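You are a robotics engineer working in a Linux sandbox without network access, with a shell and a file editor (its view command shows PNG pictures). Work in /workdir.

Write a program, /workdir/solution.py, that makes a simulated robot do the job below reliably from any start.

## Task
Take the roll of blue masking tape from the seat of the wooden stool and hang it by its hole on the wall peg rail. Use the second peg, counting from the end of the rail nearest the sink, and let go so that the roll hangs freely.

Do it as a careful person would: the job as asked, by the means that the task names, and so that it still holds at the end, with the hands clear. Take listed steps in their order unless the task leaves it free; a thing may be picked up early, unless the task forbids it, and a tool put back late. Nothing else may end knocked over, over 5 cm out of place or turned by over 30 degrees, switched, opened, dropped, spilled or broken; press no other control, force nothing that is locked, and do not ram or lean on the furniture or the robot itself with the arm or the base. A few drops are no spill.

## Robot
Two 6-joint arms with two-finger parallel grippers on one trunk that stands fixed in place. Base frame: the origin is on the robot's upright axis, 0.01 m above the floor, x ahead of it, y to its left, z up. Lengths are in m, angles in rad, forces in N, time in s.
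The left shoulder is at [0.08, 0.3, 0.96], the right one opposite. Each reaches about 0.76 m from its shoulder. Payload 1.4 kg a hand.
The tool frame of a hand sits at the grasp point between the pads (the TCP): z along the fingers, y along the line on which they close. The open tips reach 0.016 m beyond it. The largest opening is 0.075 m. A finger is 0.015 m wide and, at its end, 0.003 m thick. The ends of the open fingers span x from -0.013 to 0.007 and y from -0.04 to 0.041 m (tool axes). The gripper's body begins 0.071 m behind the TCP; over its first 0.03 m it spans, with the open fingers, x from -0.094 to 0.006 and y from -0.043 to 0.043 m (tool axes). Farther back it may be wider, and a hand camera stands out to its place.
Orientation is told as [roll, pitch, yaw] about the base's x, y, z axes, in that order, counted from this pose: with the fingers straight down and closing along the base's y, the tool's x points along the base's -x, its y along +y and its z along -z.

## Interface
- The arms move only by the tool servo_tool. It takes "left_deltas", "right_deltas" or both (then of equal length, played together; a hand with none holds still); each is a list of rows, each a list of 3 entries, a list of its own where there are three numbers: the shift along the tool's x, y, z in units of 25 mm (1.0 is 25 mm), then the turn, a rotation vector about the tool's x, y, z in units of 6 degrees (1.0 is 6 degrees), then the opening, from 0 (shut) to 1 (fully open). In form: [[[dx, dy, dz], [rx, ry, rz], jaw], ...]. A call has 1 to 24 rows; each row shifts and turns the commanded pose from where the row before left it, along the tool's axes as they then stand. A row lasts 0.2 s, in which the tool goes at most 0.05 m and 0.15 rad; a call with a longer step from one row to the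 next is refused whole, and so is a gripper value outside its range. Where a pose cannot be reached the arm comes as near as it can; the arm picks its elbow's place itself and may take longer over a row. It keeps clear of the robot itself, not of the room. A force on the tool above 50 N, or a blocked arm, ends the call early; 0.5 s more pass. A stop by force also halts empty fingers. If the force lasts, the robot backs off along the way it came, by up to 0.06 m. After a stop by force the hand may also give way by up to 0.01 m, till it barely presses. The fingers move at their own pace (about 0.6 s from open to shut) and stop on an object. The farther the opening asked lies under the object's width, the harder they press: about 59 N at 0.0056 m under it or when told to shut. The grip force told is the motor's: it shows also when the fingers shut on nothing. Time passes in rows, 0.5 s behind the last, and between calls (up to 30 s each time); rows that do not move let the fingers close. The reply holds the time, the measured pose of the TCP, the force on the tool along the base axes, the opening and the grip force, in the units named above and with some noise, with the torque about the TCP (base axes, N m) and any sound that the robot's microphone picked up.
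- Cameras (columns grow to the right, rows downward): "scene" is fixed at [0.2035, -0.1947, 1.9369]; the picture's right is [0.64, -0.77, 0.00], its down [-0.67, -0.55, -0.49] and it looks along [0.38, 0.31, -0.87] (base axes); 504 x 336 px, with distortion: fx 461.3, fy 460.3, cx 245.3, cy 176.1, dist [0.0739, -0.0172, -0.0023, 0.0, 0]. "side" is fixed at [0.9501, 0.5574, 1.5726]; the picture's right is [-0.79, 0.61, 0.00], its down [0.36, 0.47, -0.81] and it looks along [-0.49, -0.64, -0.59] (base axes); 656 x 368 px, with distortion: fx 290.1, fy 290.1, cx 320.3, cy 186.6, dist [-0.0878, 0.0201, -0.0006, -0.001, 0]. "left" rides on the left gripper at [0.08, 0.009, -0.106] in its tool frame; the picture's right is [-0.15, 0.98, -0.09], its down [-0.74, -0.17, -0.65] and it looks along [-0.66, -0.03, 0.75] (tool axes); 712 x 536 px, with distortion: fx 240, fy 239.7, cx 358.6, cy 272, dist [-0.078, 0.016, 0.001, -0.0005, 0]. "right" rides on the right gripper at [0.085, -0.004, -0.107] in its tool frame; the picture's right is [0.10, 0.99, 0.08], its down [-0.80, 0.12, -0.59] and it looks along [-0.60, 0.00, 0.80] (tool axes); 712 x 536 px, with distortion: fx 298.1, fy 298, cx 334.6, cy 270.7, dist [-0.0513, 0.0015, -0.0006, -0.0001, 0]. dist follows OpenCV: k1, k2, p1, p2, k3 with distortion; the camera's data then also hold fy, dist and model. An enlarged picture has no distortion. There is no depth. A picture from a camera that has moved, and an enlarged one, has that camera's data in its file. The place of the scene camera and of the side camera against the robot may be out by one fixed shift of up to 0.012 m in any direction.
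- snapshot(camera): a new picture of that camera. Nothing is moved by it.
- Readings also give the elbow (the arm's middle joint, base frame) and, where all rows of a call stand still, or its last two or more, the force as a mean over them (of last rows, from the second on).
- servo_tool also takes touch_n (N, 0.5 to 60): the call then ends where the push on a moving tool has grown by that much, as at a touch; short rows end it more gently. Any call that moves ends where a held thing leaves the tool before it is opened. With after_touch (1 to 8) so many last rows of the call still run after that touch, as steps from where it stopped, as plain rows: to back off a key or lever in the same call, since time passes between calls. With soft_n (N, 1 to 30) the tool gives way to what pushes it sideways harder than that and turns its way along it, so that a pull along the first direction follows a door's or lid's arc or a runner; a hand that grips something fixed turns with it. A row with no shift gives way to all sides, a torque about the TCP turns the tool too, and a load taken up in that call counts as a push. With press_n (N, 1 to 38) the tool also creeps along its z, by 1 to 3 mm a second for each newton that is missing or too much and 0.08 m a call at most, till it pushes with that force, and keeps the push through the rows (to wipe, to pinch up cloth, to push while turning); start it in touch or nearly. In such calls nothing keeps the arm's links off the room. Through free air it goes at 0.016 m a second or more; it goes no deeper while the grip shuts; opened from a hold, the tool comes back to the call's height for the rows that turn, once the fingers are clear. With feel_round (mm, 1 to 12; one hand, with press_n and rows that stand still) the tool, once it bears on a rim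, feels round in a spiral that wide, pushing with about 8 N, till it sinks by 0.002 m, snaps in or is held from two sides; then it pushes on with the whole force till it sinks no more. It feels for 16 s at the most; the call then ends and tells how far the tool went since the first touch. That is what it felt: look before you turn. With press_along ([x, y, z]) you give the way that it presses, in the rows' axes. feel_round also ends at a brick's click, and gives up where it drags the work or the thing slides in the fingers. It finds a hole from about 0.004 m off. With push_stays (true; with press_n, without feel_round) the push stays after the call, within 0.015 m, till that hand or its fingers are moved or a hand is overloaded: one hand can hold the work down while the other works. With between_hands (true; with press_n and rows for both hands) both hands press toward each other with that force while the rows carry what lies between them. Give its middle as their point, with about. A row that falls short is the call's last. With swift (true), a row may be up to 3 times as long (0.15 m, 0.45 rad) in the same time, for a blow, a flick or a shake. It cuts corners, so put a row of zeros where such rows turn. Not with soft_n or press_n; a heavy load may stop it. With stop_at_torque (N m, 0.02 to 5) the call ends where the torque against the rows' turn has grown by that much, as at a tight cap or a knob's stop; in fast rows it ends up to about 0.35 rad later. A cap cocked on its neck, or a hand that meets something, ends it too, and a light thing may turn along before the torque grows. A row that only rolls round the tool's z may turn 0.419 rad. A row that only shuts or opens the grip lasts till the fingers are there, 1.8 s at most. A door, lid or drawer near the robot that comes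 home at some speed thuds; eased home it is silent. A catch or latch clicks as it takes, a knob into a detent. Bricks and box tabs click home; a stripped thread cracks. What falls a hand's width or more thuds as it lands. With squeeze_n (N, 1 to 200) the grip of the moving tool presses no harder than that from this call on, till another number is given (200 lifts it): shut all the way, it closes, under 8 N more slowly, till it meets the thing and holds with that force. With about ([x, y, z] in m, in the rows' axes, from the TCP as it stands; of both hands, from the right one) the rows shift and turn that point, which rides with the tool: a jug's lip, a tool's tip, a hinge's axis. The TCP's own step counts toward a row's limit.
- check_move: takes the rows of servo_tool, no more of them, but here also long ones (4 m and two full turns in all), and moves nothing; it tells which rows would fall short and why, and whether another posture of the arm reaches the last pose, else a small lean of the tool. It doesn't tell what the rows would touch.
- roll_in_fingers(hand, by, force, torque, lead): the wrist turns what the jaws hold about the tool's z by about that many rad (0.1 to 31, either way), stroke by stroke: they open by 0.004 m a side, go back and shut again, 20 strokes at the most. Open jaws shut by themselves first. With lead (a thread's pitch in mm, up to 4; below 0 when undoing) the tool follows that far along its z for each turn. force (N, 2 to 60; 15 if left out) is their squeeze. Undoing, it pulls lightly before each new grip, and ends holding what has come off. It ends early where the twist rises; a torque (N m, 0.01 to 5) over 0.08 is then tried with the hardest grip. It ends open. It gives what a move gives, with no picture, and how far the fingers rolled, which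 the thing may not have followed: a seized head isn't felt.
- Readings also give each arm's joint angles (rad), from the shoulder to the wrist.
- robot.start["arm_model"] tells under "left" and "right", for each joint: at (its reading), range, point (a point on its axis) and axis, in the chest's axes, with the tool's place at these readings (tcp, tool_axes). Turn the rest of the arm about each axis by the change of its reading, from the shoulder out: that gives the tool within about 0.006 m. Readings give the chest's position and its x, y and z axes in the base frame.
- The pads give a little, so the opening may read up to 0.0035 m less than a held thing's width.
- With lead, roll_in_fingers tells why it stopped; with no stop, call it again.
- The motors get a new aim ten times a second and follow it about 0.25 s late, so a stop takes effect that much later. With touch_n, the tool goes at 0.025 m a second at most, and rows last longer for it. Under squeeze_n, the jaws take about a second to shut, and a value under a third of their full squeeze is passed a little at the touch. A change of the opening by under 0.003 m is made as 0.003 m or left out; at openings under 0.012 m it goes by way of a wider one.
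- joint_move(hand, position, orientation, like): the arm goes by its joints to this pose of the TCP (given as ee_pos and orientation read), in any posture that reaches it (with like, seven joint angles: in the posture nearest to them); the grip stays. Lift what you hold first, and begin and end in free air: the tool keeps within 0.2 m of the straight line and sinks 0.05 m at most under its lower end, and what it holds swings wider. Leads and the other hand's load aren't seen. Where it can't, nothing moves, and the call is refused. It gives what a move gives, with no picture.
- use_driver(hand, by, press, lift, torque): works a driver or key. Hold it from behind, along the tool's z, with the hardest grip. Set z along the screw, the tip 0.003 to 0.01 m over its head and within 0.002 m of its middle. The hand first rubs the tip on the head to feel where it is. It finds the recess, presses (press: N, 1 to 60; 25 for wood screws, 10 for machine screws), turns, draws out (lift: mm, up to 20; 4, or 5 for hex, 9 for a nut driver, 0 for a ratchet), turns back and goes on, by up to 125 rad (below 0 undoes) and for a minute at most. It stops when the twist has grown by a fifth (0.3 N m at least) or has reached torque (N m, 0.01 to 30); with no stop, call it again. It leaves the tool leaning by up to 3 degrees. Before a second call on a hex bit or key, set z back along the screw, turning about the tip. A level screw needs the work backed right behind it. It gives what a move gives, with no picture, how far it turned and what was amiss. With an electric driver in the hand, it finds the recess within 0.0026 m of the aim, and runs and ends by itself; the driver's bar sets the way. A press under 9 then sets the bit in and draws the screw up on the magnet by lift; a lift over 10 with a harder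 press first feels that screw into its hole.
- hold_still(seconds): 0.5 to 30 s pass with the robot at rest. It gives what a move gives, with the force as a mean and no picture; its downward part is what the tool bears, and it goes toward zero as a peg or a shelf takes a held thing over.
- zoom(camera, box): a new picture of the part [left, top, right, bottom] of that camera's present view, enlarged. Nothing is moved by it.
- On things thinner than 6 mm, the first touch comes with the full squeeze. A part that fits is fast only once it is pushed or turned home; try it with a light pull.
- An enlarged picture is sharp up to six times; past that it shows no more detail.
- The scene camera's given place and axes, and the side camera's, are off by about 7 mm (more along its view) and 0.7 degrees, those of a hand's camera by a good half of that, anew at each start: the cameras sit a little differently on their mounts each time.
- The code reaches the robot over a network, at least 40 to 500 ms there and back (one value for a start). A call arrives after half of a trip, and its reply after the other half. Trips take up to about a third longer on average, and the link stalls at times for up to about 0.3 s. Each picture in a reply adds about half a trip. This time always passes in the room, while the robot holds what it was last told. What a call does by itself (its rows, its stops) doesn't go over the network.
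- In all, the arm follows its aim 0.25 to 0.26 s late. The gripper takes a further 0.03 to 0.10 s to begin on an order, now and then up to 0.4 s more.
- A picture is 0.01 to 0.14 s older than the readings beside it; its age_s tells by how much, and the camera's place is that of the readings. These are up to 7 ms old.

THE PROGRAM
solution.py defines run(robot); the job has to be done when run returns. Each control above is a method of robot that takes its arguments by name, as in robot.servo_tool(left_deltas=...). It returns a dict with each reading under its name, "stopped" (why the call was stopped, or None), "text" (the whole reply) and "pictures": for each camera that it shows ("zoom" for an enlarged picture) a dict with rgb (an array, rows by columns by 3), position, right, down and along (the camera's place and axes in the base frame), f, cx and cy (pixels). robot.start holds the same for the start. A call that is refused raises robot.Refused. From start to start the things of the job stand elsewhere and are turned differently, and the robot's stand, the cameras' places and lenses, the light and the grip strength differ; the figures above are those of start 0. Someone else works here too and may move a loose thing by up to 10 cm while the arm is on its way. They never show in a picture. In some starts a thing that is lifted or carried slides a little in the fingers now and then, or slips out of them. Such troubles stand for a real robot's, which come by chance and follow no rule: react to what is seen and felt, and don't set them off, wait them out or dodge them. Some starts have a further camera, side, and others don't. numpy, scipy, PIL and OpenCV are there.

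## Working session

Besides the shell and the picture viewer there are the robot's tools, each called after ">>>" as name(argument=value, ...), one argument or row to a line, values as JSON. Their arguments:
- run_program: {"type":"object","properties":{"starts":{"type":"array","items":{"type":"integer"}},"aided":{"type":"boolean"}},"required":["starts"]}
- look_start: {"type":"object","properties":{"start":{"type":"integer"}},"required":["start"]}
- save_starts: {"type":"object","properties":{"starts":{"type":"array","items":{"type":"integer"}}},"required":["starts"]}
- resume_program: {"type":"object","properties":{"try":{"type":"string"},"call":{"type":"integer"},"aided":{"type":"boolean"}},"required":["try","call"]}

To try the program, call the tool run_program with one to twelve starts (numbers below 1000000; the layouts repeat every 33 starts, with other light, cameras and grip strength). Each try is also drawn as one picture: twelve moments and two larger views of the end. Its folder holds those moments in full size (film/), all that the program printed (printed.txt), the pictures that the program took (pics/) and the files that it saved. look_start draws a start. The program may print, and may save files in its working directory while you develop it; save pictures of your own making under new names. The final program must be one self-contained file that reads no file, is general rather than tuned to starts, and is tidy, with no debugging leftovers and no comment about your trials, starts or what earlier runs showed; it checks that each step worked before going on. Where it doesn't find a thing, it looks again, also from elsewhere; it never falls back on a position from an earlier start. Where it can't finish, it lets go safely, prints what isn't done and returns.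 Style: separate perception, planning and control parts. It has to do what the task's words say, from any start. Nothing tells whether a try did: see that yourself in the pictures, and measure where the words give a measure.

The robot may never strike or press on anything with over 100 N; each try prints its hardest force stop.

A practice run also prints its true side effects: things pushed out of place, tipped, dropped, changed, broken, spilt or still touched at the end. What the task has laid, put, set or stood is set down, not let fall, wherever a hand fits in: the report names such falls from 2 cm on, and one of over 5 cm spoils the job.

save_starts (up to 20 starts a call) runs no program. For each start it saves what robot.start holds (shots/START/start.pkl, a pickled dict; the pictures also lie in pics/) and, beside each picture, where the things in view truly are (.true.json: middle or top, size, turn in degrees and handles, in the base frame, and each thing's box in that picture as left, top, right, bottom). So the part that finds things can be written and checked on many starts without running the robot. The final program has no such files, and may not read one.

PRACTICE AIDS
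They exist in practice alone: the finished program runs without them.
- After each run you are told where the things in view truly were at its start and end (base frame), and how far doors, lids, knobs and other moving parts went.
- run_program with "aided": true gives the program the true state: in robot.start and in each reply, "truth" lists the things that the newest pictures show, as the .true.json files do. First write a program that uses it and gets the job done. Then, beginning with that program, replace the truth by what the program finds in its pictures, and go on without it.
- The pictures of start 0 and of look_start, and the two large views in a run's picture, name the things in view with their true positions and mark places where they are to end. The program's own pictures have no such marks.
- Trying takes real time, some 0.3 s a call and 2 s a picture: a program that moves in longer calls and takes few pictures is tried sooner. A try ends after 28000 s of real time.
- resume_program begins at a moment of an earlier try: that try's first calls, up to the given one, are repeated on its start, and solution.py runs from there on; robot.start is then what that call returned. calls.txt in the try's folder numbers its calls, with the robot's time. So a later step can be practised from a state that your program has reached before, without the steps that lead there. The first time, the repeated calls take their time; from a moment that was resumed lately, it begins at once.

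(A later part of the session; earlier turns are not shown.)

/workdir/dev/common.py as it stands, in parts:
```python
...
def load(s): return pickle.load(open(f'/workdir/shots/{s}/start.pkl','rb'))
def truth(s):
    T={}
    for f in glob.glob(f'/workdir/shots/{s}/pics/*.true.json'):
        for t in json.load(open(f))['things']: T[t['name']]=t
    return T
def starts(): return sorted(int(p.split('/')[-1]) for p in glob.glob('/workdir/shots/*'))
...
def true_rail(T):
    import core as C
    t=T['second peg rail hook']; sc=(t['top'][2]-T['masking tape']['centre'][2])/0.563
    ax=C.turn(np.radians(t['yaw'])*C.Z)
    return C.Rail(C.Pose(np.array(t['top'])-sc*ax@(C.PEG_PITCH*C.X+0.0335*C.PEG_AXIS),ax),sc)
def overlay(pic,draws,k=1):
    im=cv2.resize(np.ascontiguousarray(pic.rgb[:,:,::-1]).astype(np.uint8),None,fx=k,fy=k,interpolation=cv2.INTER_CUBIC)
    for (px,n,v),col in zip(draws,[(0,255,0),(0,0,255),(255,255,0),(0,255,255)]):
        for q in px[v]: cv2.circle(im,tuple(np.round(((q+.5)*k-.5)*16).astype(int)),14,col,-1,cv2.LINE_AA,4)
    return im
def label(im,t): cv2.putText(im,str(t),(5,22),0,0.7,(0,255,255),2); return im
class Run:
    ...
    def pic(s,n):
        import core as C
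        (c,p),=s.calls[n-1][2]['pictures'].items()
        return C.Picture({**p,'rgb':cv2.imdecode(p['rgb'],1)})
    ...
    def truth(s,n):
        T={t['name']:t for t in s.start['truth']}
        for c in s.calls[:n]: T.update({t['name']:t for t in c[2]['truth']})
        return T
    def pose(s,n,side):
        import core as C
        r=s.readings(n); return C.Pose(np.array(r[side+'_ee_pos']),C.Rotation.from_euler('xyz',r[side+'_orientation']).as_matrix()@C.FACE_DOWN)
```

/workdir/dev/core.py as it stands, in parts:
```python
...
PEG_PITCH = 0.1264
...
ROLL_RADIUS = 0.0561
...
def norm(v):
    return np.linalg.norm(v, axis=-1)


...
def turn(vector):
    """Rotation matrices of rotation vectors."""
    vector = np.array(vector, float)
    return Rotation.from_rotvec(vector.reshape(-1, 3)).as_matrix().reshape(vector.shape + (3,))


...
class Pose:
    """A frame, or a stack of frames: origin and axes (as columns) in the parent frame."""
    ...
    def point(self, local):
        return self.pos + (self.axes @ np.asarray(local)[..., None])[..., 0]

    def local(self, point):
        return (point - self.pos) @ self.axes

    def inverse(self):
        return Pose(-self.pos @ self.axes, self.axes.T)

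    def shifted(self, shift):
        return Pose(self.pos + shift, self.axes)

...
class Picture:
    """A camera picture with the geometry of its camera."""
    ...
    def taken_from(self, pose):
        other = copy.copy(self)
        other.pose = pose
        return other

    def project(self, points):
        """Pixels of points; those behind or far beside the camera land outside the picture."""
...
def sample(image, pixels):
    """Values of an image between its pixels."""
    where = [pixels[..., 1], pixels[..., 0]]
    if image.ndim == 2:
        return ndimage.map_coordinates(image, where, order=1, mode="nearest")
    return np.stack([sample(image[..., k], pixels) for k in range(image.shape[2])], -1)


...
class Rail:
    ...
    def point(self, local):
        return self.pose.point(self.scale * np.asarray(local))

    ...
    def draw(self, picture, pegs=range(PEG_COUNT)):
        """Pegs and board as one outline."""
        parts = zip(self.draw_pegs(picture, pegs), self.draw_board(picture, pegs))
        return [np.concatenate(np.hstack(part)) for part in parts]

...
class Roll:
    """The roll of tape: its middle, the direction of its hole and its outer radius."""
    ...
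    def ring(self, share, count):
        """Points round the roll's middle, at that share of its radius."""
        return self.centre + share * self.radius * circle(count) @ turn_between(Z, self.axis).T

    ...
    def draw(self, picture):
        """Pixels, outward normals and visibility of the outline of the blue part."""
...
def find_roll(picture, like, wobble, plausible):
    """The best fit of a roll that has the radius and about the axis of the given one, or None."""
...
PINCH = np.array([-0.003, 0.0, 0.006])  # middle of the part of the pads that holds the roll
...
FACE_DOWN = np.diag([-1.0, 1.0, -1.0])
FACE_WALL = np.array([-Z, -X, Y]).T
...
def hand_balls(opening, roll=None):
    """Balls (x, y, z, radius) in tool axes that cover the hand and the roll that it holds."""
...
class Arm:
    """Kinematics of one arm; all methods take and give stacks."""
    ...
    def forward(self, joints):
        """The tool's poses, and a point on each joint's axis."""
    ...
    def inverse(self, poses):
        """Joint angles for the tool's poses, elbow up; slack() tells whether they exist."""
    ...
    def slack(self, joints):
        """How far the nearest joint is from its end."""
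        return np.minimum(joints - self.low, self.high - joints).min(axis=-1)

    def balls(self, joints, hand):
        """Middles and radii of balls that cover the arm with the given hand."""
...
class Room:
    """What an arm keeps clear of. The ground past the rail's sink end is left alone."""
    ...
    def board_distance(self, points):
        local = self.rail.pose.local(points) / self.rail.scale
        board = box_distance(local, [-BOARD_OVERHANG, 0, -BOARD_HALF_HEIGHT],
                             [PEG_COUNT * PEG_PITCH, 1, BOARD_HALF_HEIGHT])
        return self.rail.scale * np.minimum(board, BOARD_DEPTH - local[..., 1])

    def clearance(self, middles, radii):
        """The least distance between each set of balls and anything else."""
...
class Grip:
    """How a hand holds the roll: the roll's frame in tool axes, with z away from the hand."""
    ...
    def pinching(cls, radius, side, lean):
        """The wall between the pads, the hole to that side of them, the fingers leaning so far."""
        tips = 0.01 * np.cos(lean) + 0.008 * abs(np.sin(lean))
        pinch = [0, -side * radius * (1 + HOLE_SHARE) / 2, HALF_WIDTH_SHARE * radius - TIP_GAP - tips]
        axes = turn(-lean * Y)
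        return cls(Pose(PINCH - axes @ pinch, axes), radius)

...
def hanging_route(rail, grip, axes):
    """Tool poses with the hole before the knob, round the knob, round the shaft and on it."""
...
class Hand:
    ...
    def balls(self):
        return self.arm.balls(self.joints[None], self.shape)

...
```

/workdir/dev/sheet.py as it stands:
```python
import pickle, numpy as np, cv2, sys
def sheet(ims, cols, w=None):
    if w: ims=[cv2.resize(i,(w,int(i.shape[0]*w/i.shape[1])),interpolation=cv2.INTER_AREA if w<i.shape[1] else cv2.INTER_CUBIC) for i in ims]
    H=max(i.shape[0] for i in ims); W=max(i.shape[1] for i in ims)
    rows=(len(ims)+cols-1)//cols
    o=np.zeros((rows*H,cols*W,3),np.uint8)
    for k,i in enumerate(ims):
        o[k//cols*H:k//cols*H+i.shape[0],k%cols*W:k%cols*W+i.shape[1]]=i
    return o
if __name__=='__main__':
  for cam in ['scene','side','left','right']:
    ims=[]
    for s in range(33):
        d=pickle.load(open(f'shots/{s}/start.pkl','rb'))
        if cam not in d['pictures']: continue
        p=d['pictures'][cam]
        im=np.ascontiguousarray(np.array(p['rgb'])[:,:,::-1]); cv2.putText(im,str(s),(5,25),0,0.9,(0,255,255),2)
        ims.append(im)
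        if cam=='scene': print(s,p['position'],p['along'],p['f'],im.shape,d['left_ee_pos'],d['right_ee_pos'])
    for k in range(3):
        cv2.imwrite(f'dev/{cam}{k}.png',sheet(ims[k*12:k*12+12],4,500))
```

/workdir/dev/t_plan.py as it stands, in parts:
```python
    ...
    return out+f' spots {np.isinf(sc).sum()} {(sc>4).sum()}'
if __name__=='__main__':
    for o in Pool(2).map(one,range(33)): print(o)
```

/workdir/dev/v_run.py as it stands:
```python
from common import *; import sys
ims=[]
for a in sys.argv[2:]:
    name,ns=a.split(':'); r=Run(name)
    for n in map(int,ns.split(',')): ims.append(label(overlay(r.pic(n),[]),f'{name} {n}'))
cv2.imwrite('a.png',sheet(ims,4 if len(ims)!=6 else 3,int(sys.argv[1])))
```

```bash
cd /workdir/dev && python v_run.py 640 009_start33:12,14,109,111 007_start0:14,16 && python - <<'E'
from common import *; from core import *
r=Run('009_start33')
for n in (12,14,16,34,36,38,50,52,68,70,90,92,109,111,113,115,117,118,119,120):
    P=r.pose(n,'left'); T=r.truth(n)['masking tape']; print(n,r.calls[n-1][0],P.pos,P.axes[:,0].round(2),T['centre'],T['yaw'],T['tilt'])
print(r.start['pictures']['left'].keys())
for n in (12,14): 
    p=r.pic(n); c=r.pose(n,'left').inverse()@p.pose; print(c.pos,c.axes.T.round(2),p.focal)
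E
```

```text
12 snapshot [0.5281 0.2316 0.7202] [ 0.21  0.98 -0.05] [0.564, 0.21, 0.709] 33.0 0
14 snapshot [0.5298 0.2325 0.7205] [ 0.2   0.98 -0.05] [0.571, 0.226, 0.711] 51.0 2
16 snapshot [0.5236 0.2338 0.7312] [ 0.2   0.98 -0.05] [0.564, 0.227, 0.72] 51.0 1
34 snapshot [0.5615 0.1816 0.7215] [-0.97  0.01 -0.22] [0.575, 0.226, 0.709] 53.0 0
36 snapshot [0.5617 0.1811 0.7228] [-0.98  0.   -0.22] [0.562, 0.226, 0.71] 67.0 1
38 snapshot [0.5541 0.1823 0.7312] [-0.98  0.01 -0.19] [0.554, 0.228, 0.711] 66.0 0
50 snapshot [0.546  0.1866 0.7181] [-0.91  0.01 -0.41] [0.56, 0.227, 0.709] 66.0 0
52 snapshot [0.5462 0.1863 0.7174] [-0.91  0.02 -0.41] [0.547, 0.23, 0.71] 82.0 1
68 snapshot [0.5311 0.1924 0.7151] [-0.81  0.04 -0.58] [0.544, 0.234, 0.709] 85.0 0
70 snapshot [0.5345 0.1917 0.7168] [-0.8   0.03 -0.59] [0.534, 0.236, 0.71] 96.0 1
90 snapshot [0.4965 0.2605 0.7218] [0.2  0.96 0.18] [0.534, 0.236, 0.709] 95.0 0
92 snapshot [0.4964 0.2601 0.7217] [0.2  0.96 0.18] [0.537, 0.251, 0.71] 111.0 0
109 snapshot [0.5004 0.2775 0.7304] [0.18 0.9  0.39] [0.538, 0.251, 0.709] 111.0 0
111 snapshot [0.5022 0.2772 0.7318] [0.18 0.9  0.39] [0.544, 0.274, 0.71] 135.0 2
113 snapshot [0.4978 0.2788 0.7487] [0.19 0.9  0.39] [0.54, 0.275, 0.725] 135.0 2
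115 snapshot [0.4978 0.2786 0.7487] [0.19 0.9  0.39] [0.54, 0.275, 0.725] 135.0 2
117 servo_tool [0.5009 0.2772 0.7338] [0.18 0.9  0.39] [0.541, 0.283, 0.706] 139.0 21
118 servo_tool [0.4955 0.2795 0.7723] [0.19 0.9  0.39] [0.423, 0.366, 0.058] 40.0 76
119 servo_tool [0.4965 0.2809 0.8003] [0.18 0.84 0.5 ] [0.32, 0.279, 0.005] -114.0 177
120 snapshot [0.4965 0.2809 0.8003] [0.18 0.84 0.5 ] [0.319, 0.28, 0.005] -112.0 177
dict_keys(['position', 'right', 'down', 'along', 'f', 'cx', 'cy', 'fy', 'dist', 'model', 'age_s', 'rgb'])
[ 0.0846  0.0026 -0.1096] [[-0.18  0.98  0.01]
 [-0.73 -0.13 -0.67]
 [-0.66 -0.13  0.74]] [262.2 261.6]
[ 0.0839  0.0028 -0.1093] [[-0.18  0.98  0.01]
 [-0.73 -0.13 -0.67]
 [-0.66 -0.13  0.74]] [262.2 261.6]
```

View /workdir/dev/a.png

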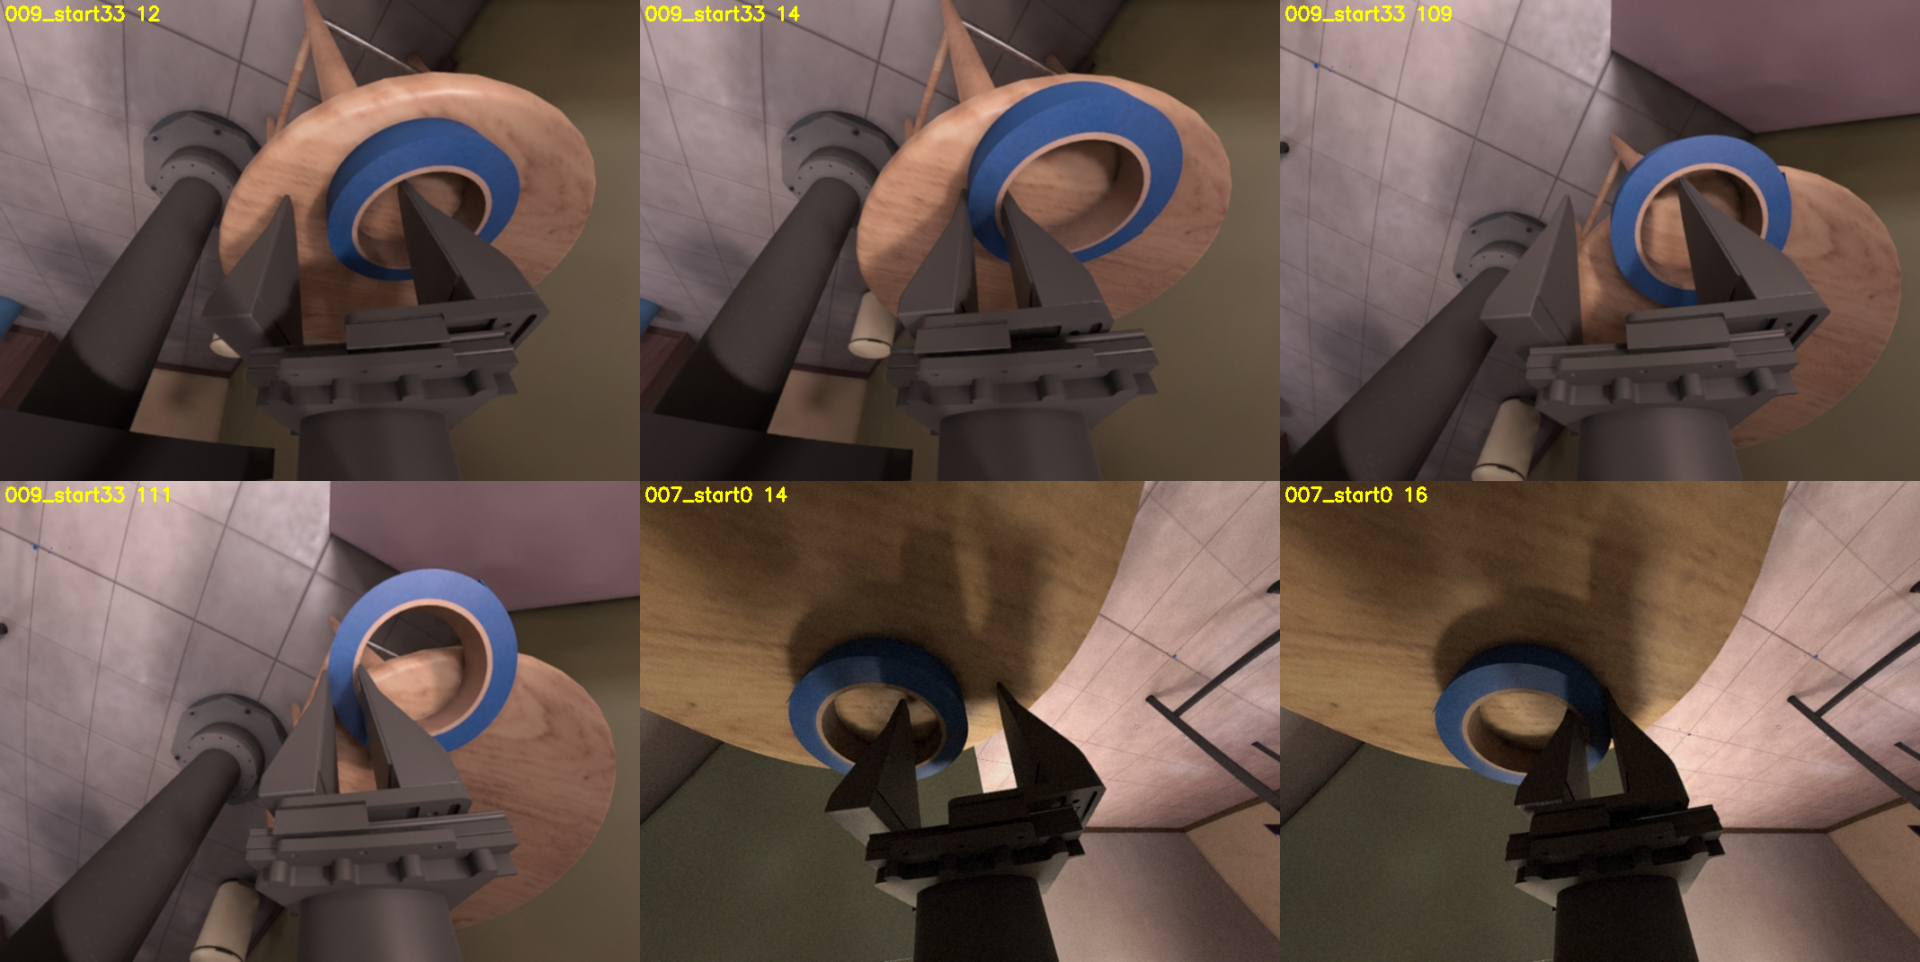

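```bash
cd /workdir/dev
OMP_NUM_THREADS=1 python t_plan.py | cut -c1-330; python - <<'E'
from common import *; from core import *
a=Arm(load(0),'left'); print(a.at,a.low,a.high); print(a.points); print(a.axes); print(a.tool, a.wrist)
for e in (0,0.1,0.2,0.3,0.4,0.5,0.6,0.7,0.8,1.0):
    q=a.at.copy(); q[2]=e; p=a.forward(q[None])[1]; print(e,norm(p[3]-p[1]))
E
```

```text
0 0.95 | left c=0.2 h=0.2 lean=-0 s=-1 into=[0. 0.] y=-0.99 q=[ 0.4  0.8  0.9 -0.1  1.2  1.7] g=[0.1 1.1 1.2 0.8 1.6 1.3] spots 0 0
1 1.05 | right c=2.2 h=0.7 lean=24 s=1 into=[0. 0.] y=0.99 q=[0.3 0.5 0.8 0.2 2.2 1.6] g=[0.5 1.2 0.8 1.  1.2 1.9] spots 4 5
2 1.02 | left c=0.1 h=0.1 lean=8 s=1 into=[ 0.   -0.12] y=0.99 q=[ 0.6  0.4  0.9  0.4  1.6 -1.6] g=[ 0.4  0.8  1.6  0.8  1.7 -1.6] spots 0 0
3 1.02 | left c=0.1 h=0.1 lean=8 s=1 into=[-0.   -0.12] y=0.99 q=[ 0.6  0.6  0.7  0.4  1.6 -1.5] g=[0.2 0.8 1.5 0.8 1.4 1.5] | right c=1.7 h=0.7 lean=24 s=1 into=[0. 0.] y=0.99 q=[0.7 0.6 0.9 0.  2.5 1.6] g=[0.8 1.2 0.9 0.9 1.2 1.8] spots 0 0
4 0.97 | left c=0.2 h=0.2 lean=-0 s=-1 into=[-0.  0.] y=-0.99 q=[ 0.5  0.5  1.2 -0.1  1.2  1.7] g=[0.3 0.9 1.4 0.8 1.6 0.3] | right c=1.1 h=1.1 lean=-24 s=-1 into=[-0.12  0.  ] y=-1.00 q=[ 0.7  0.5  1.1 -0.1  2.6 -1.6] g=[ 0.9  1.2  0.9  0.6  1.5 -0.2] spots 0 0
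5 0.93 | left c=0.2 h=0.2 lean=8 s=1 into=[-0.  0.] y=0.99 q=[ 0.5  0.8  0.9 -0.2  1.5 -1.7] g=[ 0.5  1.3  1.   0.9  1.7 -1.6] spots 2 4
6 0.97 | left c=0.4 h=0.2 lean=8 s=-1 into=[-0.   -0.12] y=-0.99 q=[0.4 0.7 0.8 0.2 1.1 1.6] g=[0.2 1.2 1.  0.9 1.4 1.6] spots 0 0
7 1.07 | left c=0.2 h=0.1 lean=8 s=1 into=[ 0.   -0.12] y=0.99 q=[-0.1  0.4  0.7  0.6  1.6 -1.7] g=[-0.3  0.7  1.6  0.8  1.7 -1.6] spots 0 0
8 0.94 | left c=0.5 h=0.3 lean=16 s=1 into=[-0.   -0.12] y=0.99 q=[ 0.6  0.5  1.3 -0.2  1.7 -1.7] g=[ 0.5  1.3  0.8  1.   1.8 -1.7] spots 0 0
9 0.96 | left c=0.2 h=0.2 lean=-0 s=-1 into=[-0.  0.] y=-0.99 q=[ 0.6  0.7  0.9 -0.1  1.2  1.7] g=[0.2 1.1 1.3 0.8 1.6 1.1] | right c=4.4 h=1.1 lean=32 s=1 into=[-0.  0.] y=0.99 q=[ 0.5  0.2  1.8 -0.5  2.4  1.6] g=[0.6 1.5 0.6 0.8 1.1 2. ] spots 0 0
10 0.95 | left c=0.2 h=0.2 lean=8 s=-1 into=[ 0.   -0.12] y=-0.99 q=[0.5 0.8 0.8 0.1 1.1 1.6] g=[0.3 1.1 1.1 0.9 1.4 1.6] | right c=2.3 h=0.7 lean=24 s=1 into=[-0.  0.] y=0.99 q=[ 0.5  0.3  1.7 -0.5  2.5  1.6] g=[0.5 1.4 0.7 0.9 1.2 1.9] spots 0 0
11 0.93 | left c=0.2 h=0.2 lean=8 s=1 into=[-0.  0.] y=0.99 q=[ 0.6  0.4  1.5 -0.4  1.5 -1.7] g=[ 0.6  1.   1.5  0.6  1.7 -1.5] | right c=1.4 h=0.9 lean=24 s=1 into=[-0.  0.] y=0.99 q=[ 0.7  0.6  1.4 -0.4  2.6  1.6] g=[0.6 1.4 0.7 1.  1.2 1.8] spots 0 0
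12 1.05 | right c=4.1 h=1.1 lean=32 s=1 into=[-0.  0.] y=0.99 q=[0.4 0.4 0.9 0.1 2.3 1.6] g=[0.6 1.3 0.7 1.  1.  1.9] spots 5 5
13 0.96 | left c=0.2 h=0.2 lean=-0 s=-1 into=[0. 0.] y=-0.99 q=[ 0.4  0.7  0.9 -0.   1.1  1.7] g=[0.2 1.  1.4 0.8 1.6 0.2] | right c=1.5 h=0.9 lean=24 s=1 into=[0. 0.] y=0.99 q=[ 0.6  0.6  1.1 -0.3  2.6  1.6] g=[0.7 1.4 0.7 1.  1.2 1.7] spots 0 0
14 0.92 | left c=0.2 h=0.2 lean=8 s=1 into=[0. 0.] y=0.99 q=[ 0.7  0.5  1.5 -0.4  1.6 -1.7] g=[ 0.5  1.   1.6  0.6  1.7 -1.5] | right c=1.9 h=0.7 lean=24 s=1 into=[0. 0.] y=0.99 q=[ 0.6  0.4  1.7 -0.6  2.5  1.6] g=[0.6 1.5 0.5 1.  1.2 1.8] spots 0 0
15 0.96 | left c=0.4 h=0.2 lean=8 s=1 into=[-0.  0.] y=0.99 q=[ 0.6  0.7  1.  -0.1  1.5 -1.7] g=[ 0.3  1.2  1.   0.9  1.7 -1.7] spots 0 0
16 1.07 | right c=1.3 h=1.3 lean=-24 s=-1 into=[0.   0.12] y=-0.99 q=[ 0.1  0.7  0.6  0.2  2.1 -1.7] g=[ 0.4  1.   1.1  0.7  1.4 -0.5] spots 0 1
17 1.04 | left c=1.4 h=1.4 lean=-16 s=1 into=[0.   0.12] y=0.82 q=[ 0.4  0.8  0.6 -0.1  1.1 -0.9] g=[ 0.2  1.   1.   0.8  1.4 -0.5] spots 0 1
18 0.94 | left c=0.2 h=0.2 lean=8 s=1 into=[-0.  0.] y=0.99 q=[ 0.6  0.7  1.1 -0.2  1.5 -1.7] g=[ 0.4  1.2  1.1  0.9  1.7 -1.6] spots 0 0
19 0.95 | left c=0.2 h=0.2 lean=-0 s=-1 into=[0. 0.] y=-0.99 q=[ 0.5  0.5  1.3 -0.2  1.4  1.7] g=[0.3 1.  1.3 0.8 1.6 0.8] | right c=1.0 h=1.0 lean=-24 s=-1 into=[-0.  0.] y=-1.00 q=[ 0.7  0.7  1.  -0.1  2.5 -1.6] g=[ 0.8  1.2  0.9  0.6  1.5 -0.2] spots 0 0
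20 0.93 | left c=0.2 h=0.2 lean=8 s=1 into=[-0.  0.] y=0.99 q=[ 0.7  0.6  1.2 -0.3  1.6 -1.7] g=[ 0.7  1.1  1.3  0.7  1.7 -1.5] | right c=0.6 h=0.6 lean=16 s=1 into=[-0.12  0.  ] y=0.99 q=[ 0.6  0.4  1.6 -0.5  2.6  1.6] g=[0.5 1.2 1.2 0.8 1.3 1.5] spots 0 0
21 1.04 | left c=1.6 h=1.6 lean=-24 s=1 into=[0.   0.12] y=0.82 q=[ 0.5  0.8  0.6 -0.2  1.1 -0.9] g=[0.3 1.  1.  0.7 1.7 0.3] spots 0 1
22 1.07 | right c=2.6 h=2.5 lean=24 s=1 into=[-0.    0.12] y=0.92 q=[-0.4  0.8  0.4  0.1  1.7  1.8] g=[-0.1  0.8  1.5  0.8  1.2  1.6] spots 0 3
23 1.07 | right c=2.3 h=1.1 lean=32 s=1 into=[ 0.   -0.12] y=0.99 q=[-0.1  0.4  0.7  0.5  1.6  1.7] g=[0.1 1.2 0.9 1.  1.  1.8] spots 0 0
24 1.08 | right c=0.9 h=0.7 lean=24 s=1 into=[0. 0.] y=0.99 q=[-0.2  0.3  1.   0.2  2.5  1.6] g=[-0.1  0.9  1.3  0.9  1.2  1.6] spots 1 3
25 1.03 | left c=4.5 h=4.5 lean=-24 s=1 into=[-0.12  0.12] y=0.73 q=[ 0.5  0.9  0.3 -0.1  1.2 -0.7] g=[ 0.3  0.9  1.2  0.8  1.2 -1. ] spots 3 8
26 1.03 | right c=1.1 h=0.7 lean=24 s=1 into=[0. 0.] y=0.99 q=[0.4 0.5 0.9 0.1 2.4 1.6] g=[0.5 1.1 1.  1.  1.2 1.6] spots 5 6
27 1.06 | right c=1.1 h=0.7 lean=24 s=1 into=[0. 0.] y=0.99 q=[0.3 0.6 0.7 0.2 2.2 1.6] g=[0.3 1.  1.1 1.  1.2 1.7] spots 4 5
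28 1.06 | left c=1.2 h=1.2 lean=-24 s=1 into=[0.   0.12] y=0.82 q=[ 0.5  0.7  0.7 -0.2  1.  -0.8] g=[0.5 0.7 1.6 0.5 1.8 0.5] | right c=1.7 h=0.9 lean=24 s=1 into=[-0.12  0.  ] y=0.97 q=[0.6 0.6 0.7 0.1 2.4 1.7] g=[0.6 1.1 0.9 1.  1.2 1.8] spots 0 0
29 0.94 | left c=0.2 h=0.2 lean=8 s=1 into=[0. 0.] y=0.99 q=[ 0.6  0.5  1.4 -0.3  1.5 -1.7] g=[ 0.4  1.1  1.1  0.9  1.7 -1.6] spots 0 0
30 0.92 | left c=0.2 h=0.2 lean=8 s=1 into=[0. 0.] y=0.99 q=[ 0.7  0.9  0.8 -0.2  1.6 -1.7] g=[ 0.5  1.2  1.2  0.8  1.7 -1.5] | right c=3.8 h=1.1 lean=32 s=1 into=[0. 0.] y=0.97 q=[ 0.4  0.5  1.7 -0.8  2.3  1.7] g=[0.5 1.5 0.6 0.8 1.  2. ] spots 2 3
31 1.07 | right c=0.2 h=0.2 lean=8 s=1 into=[-0.  0.] y=1.00 q=[-1.5 -0.2  1.5  0.3  2.4  1.5] g=[-1.4  0.5  1.9  0.7  1.4  1.5] spots 0 0
32 1.06 | left c=0.3 h=0.3 lean=8 s=1 into=[-0.  0.] y=0.99 q=[ 0.6  0.6  0.6  0.3  1.4 -1.7] g=[ 0.3  0.6  1.8  0.7  1.7 -1.4] spots 0 0
[-0.0054  0.4662  1.6293  1.0442  1.5778 -0.0049] [-2.5831 -1.5359  0.3    -1.5359  0.0349 -2.0595] [3.0194 2.0595 3.0543 1.5359 3.1067 2.0595]
[[0.0601 0.3001 0.919 ]
 [0.0801 0.3002 0.9599]
 [0.1988 0.3008 1.1957]
 [0.4409 0.3022 1.1249]
 [0.4805 0.3024 1.051 ]
 [0.4411 0.3024 1.0156]]
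[[ 0.      0.     -1.    ]
 [-0.0055  1.      0.    ]
 [-0.0055  1.      0.    ]
 [-0.0055  1.      0.    ]
 [ 1.      0.0055  0.002 ]
 [-0.002  -0.007   1.    ]]
Pose(pos=array([0.3974, 0.3033, 0.8846]), axes=array([[-1.    , -0.0007,  0.002 ],
       [-0.0007,  1.    ,  0.007 ],
       [-0.002 ,  0.007 , -1.    ]])) [0.441  0.3022 1.0509]
0 [0.5125]
0.1 [0.515]
0.2 [0.5161]
0.3 [0.516]
0.4 [0.5146]
0.5 [0.5119]
0.6 [0.5079]
0.7 [0.5027]
0.8 [0.4962]
1.0 [0.4795]
```

```bash
cd /workdir/dev && cat > v_reg.py <<'E'
from common import *; from core import *; import sys
ims=[]
for a in sys.argv[1:]:
    name,side,ns=a.split(':'); r=Run(name); rail=true_rail(r.truth(0))
    for n in map(int,ns.split(',')):
        pic=r.pic(n); P=r.pose(n,side); T=r.truth(n)['masking tape']
        roll=find_roll(pic,Roll(np.array(T['centre']),P.axes[:,2],ROLL_RADIUS*rail.scale),0.4,lambda r:True)
        p2=pic.taken_from(pic.pose.shifted(T['centre']-roll.centre))
        pic.rgb=255*(pic.rgb/255)**0.6
        ims.append(label(overlay(pic,[rail.draw(p2),roll.draw(pic)]),f'{name} {n}'))
cv2.imwrite('a.png',sheet(ims,3,660))
E
python v_reg.py 007_start0:left:23,26,35,37,41 007_start21:left:25
```

```text
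(no output)
```

View /workdir/dev/a.png

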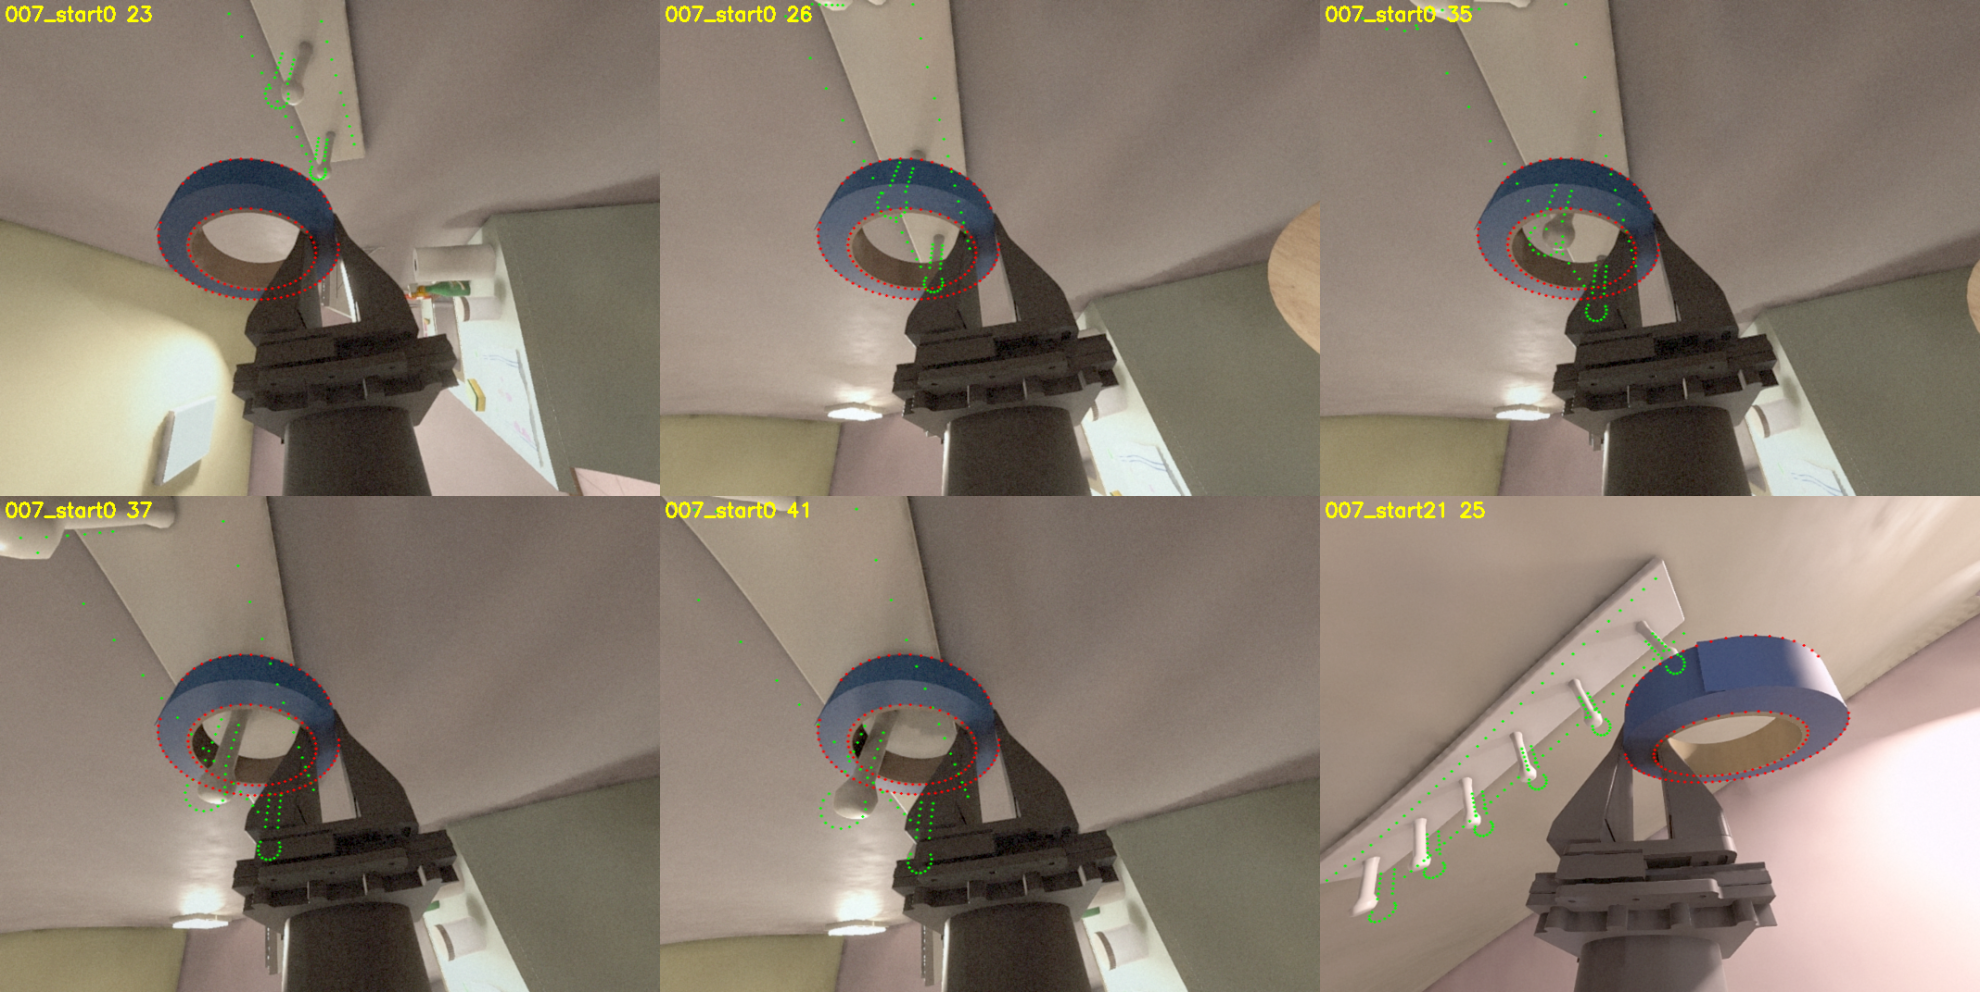

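```bash
cd /workdir/dev && cat > x_reach.py <<'E'
from common import *; from core import *; import core,sys
from multiprocessing import Pool
def spare(arm,q): return 0.5163*(1-np.cos((q[...,2]-0.24)/2))
def one(s):
    d=load(s); T=truth(s); rail=true_rail(T); rail=replace(rail,pose=rail.pose.shifted(-0.008*Z)); R=ROLL_RADIUS*rail.scale
    seat=rail.point([0.057,-0.233,0]); seat[2]=.743*rail.scale; room=Room(rail,seat); out=[]
    rng=np.random.default_rng(0); N=6000
    for side in 'left','right':
      arm=Arm(d,side); arm.low[2]=0; sh=rail.pose.local(arm.points[1])-rail.scale*PEG_PITCH*X
      line=f'{s} {side} sh={sh.round(2)} {norm(sh):.2f}'
      for lim in 20,40:
        best=(0,)
        for sd in 1,-1:
          for lean in range(-40,41,10):
            g=Grip.pinching(R,sd,np.radians(lean))
            t=rng.uniform(-1,1,(N,3))*[lim,0,lim]; t=t[norm(t)<lim]; c=rng.uniform(0,360,len(t))
            axes=rail.pose.axes@turn(np.radians(t))@FACE_WALL@turn(np.radians(c)[:,None]*Z)
            core.HANG_AT=0.04 if lim==20 else 0.048
            route=hanging_route(rail,g,axes); Q=[arm.inverse(p) for p in route]
            sp=np.min([np.minimum(spare(arm,q),arm.slack(q)/5) for q in Q],0); ok=sp>max(best[0],0.0005)
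            if not ok.any(): continue
            i=np.flatnonzero(ok)
            hc=np.minimum(room.clearance(*arm.balls(Q[2][i],hand_balls(0.018))),room.clearance(*arm.balls(Q[3][i],hand_balls(0.04))))
            rim=g.roll.ring(1.0,16)+g.roll.half_width*g.roll.axis
            rc=np.min([room.board_distance(p[i][:,None].point(rim)) for p in route[2:]],(0,2))
            i=i[(hc>0.008)&(rc>0.006)]
            if len(i): k=i[np.argmax(sp[i])]; best=(sp[k],sd,lean,t[k,0].round(),t[k,2].round(),route[2].axes[k,2,1].round(2))
        line+=f' | {lim}: '+' '.join(f'{v:.3g}' for v in best)
      if best[0]>0: out.append(line)
    return '\n'.join(out)
if __name__=='__main__':
    for o in Pool(2).map(one,[1,3,7,12,16,17,21,22,23,25,27,28,32]): print(o)
E
OMP_NUM_THREADS=1 python x_reach.py; python - <<'E'
from common import *
f=[]
for s in starts():
    T=truth(s)
    if 'bar stool' in T:
        t=T['second peg rail hook']; sc=(t['top'][2]-T['masking tape']['centre'][2])/0.563
        f.append([T['bar stool']['foot_top_z'][0],(t['top'][2]-T['bar stool']['foot_top_z'][0])/sc,T['masking tape']['size'][0]/sc,*true_rail(T).pose.local(np.array(T['bar stool']['centre']))[:2]/sc,np.hypot(*(np.array(T['bar stool']['centre'])-T['masking tape']['centre'])[:2])/sc])
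f=np.array(f); print(f.mean(0),f.std(0),f.min(0),f.max(0),sep='\n')
E
```

```text
1 right sh=[ 0.48 -0.38 -0.42] 0.74 | 20: 0.0558 1 30 17 5 0.94 | 40: 0.0601 1 30 24 4 0.91
3 left sh=[ 0.09 -0.65 -0.36] 0.75 | 20: 0.0657 -1 -30 7 16 -0.61 | 40: 0.072 1 -30 7 7 0.67
3 right sh=[ 0.56 -0.27 -0.36] 0.72 | 20: 0.0708 1 40 16 6 0.95 | 40: 0.0735 1 40 20 3 0.93
7 left sh=[ 0.07 -0.59 -0.44] 0.74 | 20: 0.0797 1 -30 13 1 0.62 | 40: 0.0854 -1 -30 15 11 -0.71
12 right sh=[ 0.51 -0.26 -0.42] 0.72 | 20: 0.0722 1 40 10 14 0.91 | 40: 0.0746 1 40 15 7 0.91
16 right sh=[ 0.39 -0.47 -0.43] 0.75 | 20: 0.0545 1 30 18 -3 0.93 | 40: 0.0606 -1 -40 13 21 -0.89
17 left sh=[ 0.16 -0.68 -0.38] 0.79 | 20: 0.0215 -1 -30 7 17 -0.69 | 40: 0.0278 -1 -30 7 21 -0.63
17 right sh=[ 0.61 -0.28 -0.38] 0.77 | 20: 0.0169 1 40 16 6 0.95 | 40: 0.0194 1 40 21 6 0.94
21 left sh=[ 0.09 -0.69 -0.39] 0.80 | 20: 0.018 1 -30 7 5 0.71 | 40: 0.0243 -1 -30 8 16 -0.57
21 right sh=[ 0.54 -0.3  -0.39] 0.73 | 20: 0.0621 1 40 16 6 0.95 | 40: 0.0648 1 30 17 17 0.94
22 right sh=[ 0.31 -0.58 -0.45] 0.79 | 20: 0.0163 -1 -40 7 18 -0.77 | 40: 0.0218 1 -40 3 23 0.44
23 right sh=[ 0.33 -0.49 -0.44] 0.74 | 20: 0.0641 -1 -40 11 15 -0.86 | 40: 0.0702 1 -30 16 21 0.34
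25 left sh=[ 0.15 -0.69 -0.39] 0.81 | 20: 0.0106 -1 -30 7 17 -0.69 | 40: 0.0169 -1 -30 7 21 -0.63
25 right sh=[ 0.58 -0.27 -0.39] 0.75 | 20: 0.041 1 40 16 6 0.95 | 40: 0.0434 1 40 20 3 0.93
27 right sh=[ 0.49 -0.38 -0.42] 0.74 | 20: 0.0513 1 30 17 5 0.94 | 40: 0.0556 1 30 24 4 0.91
28 left sh=[ 0.11 -0.66 -0.42] 0.79 | 20: 0.025 1 -30 10 5 0.63 | 40: 0.0311 -1 -30 10 20 -0.51
28 right sh=[ 0.55 -0.26 -0.42] 0.74 | 20: 0.0495 1 40 12 11 0.94 | 40: 0.0517 1 30 17 18 0.94
32 left sh=[ 0.17 -0.62 -0.42] 0.77 | 20: 0.0461 -1 -40 3 17 -0.65 | 40: 0.052 1 -30 10 13 0.62
32 right sh=[ 0.55 -0.16 -0.42] 0.71 | 20: 0.0742 1 40 7 19 0.91 | 40: 0.0765 1 40 13 15 0.92
[-0.0027  1.3191  0.1124  0.0562 -0.2346  0.0712]
[0.0063 0.0007 0.0003 0.0071 0.0115 0.0191]
[-0.012   1.3179  0.1118  0.0414 -0.2531  0.0215]
[ 0.007   1.3203  0.1128  0.071  -0.2019  0.0936]
```

```bash
cd /workdir/dev && python - <<'E'
from common import *; from core import *
ims=[]
for s,side in (33,'left'),(2,'right'),(5,'left'),(8,'right'):
    d=load(s); pic=Picture(d['pictures'][side]); P=Pose(np.array(d[side+'_ee_pos']),Rotation.from_euler('xyz',d[side+'_orientation']).as_matrix()@FACE_DOWN)
    for y in -0.0375,0.0375:
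        x,z=np.meshgrid(np.arange(-0.09,0.03,0.00025),np.arange(-0.08,0.03,0.00025))
        im=sample(pic.rgb,pic.project(P.point(np.stack([x,0*x+y,z],-1))))
        im=np.ascontiguousarray((255*(im/255)**0.5).astype(np.uint8)[:,:,::-1])
        im[::40,::2]=(0,255,0); im[::2,::40]=(0,255,0); im[320]=(0,0,255); im[:,360]=(0,0,255)
        ims.append(im)
cv2.imwrite('a.png',sheet(ims,4,480))
E
```

```text
(no output)
```

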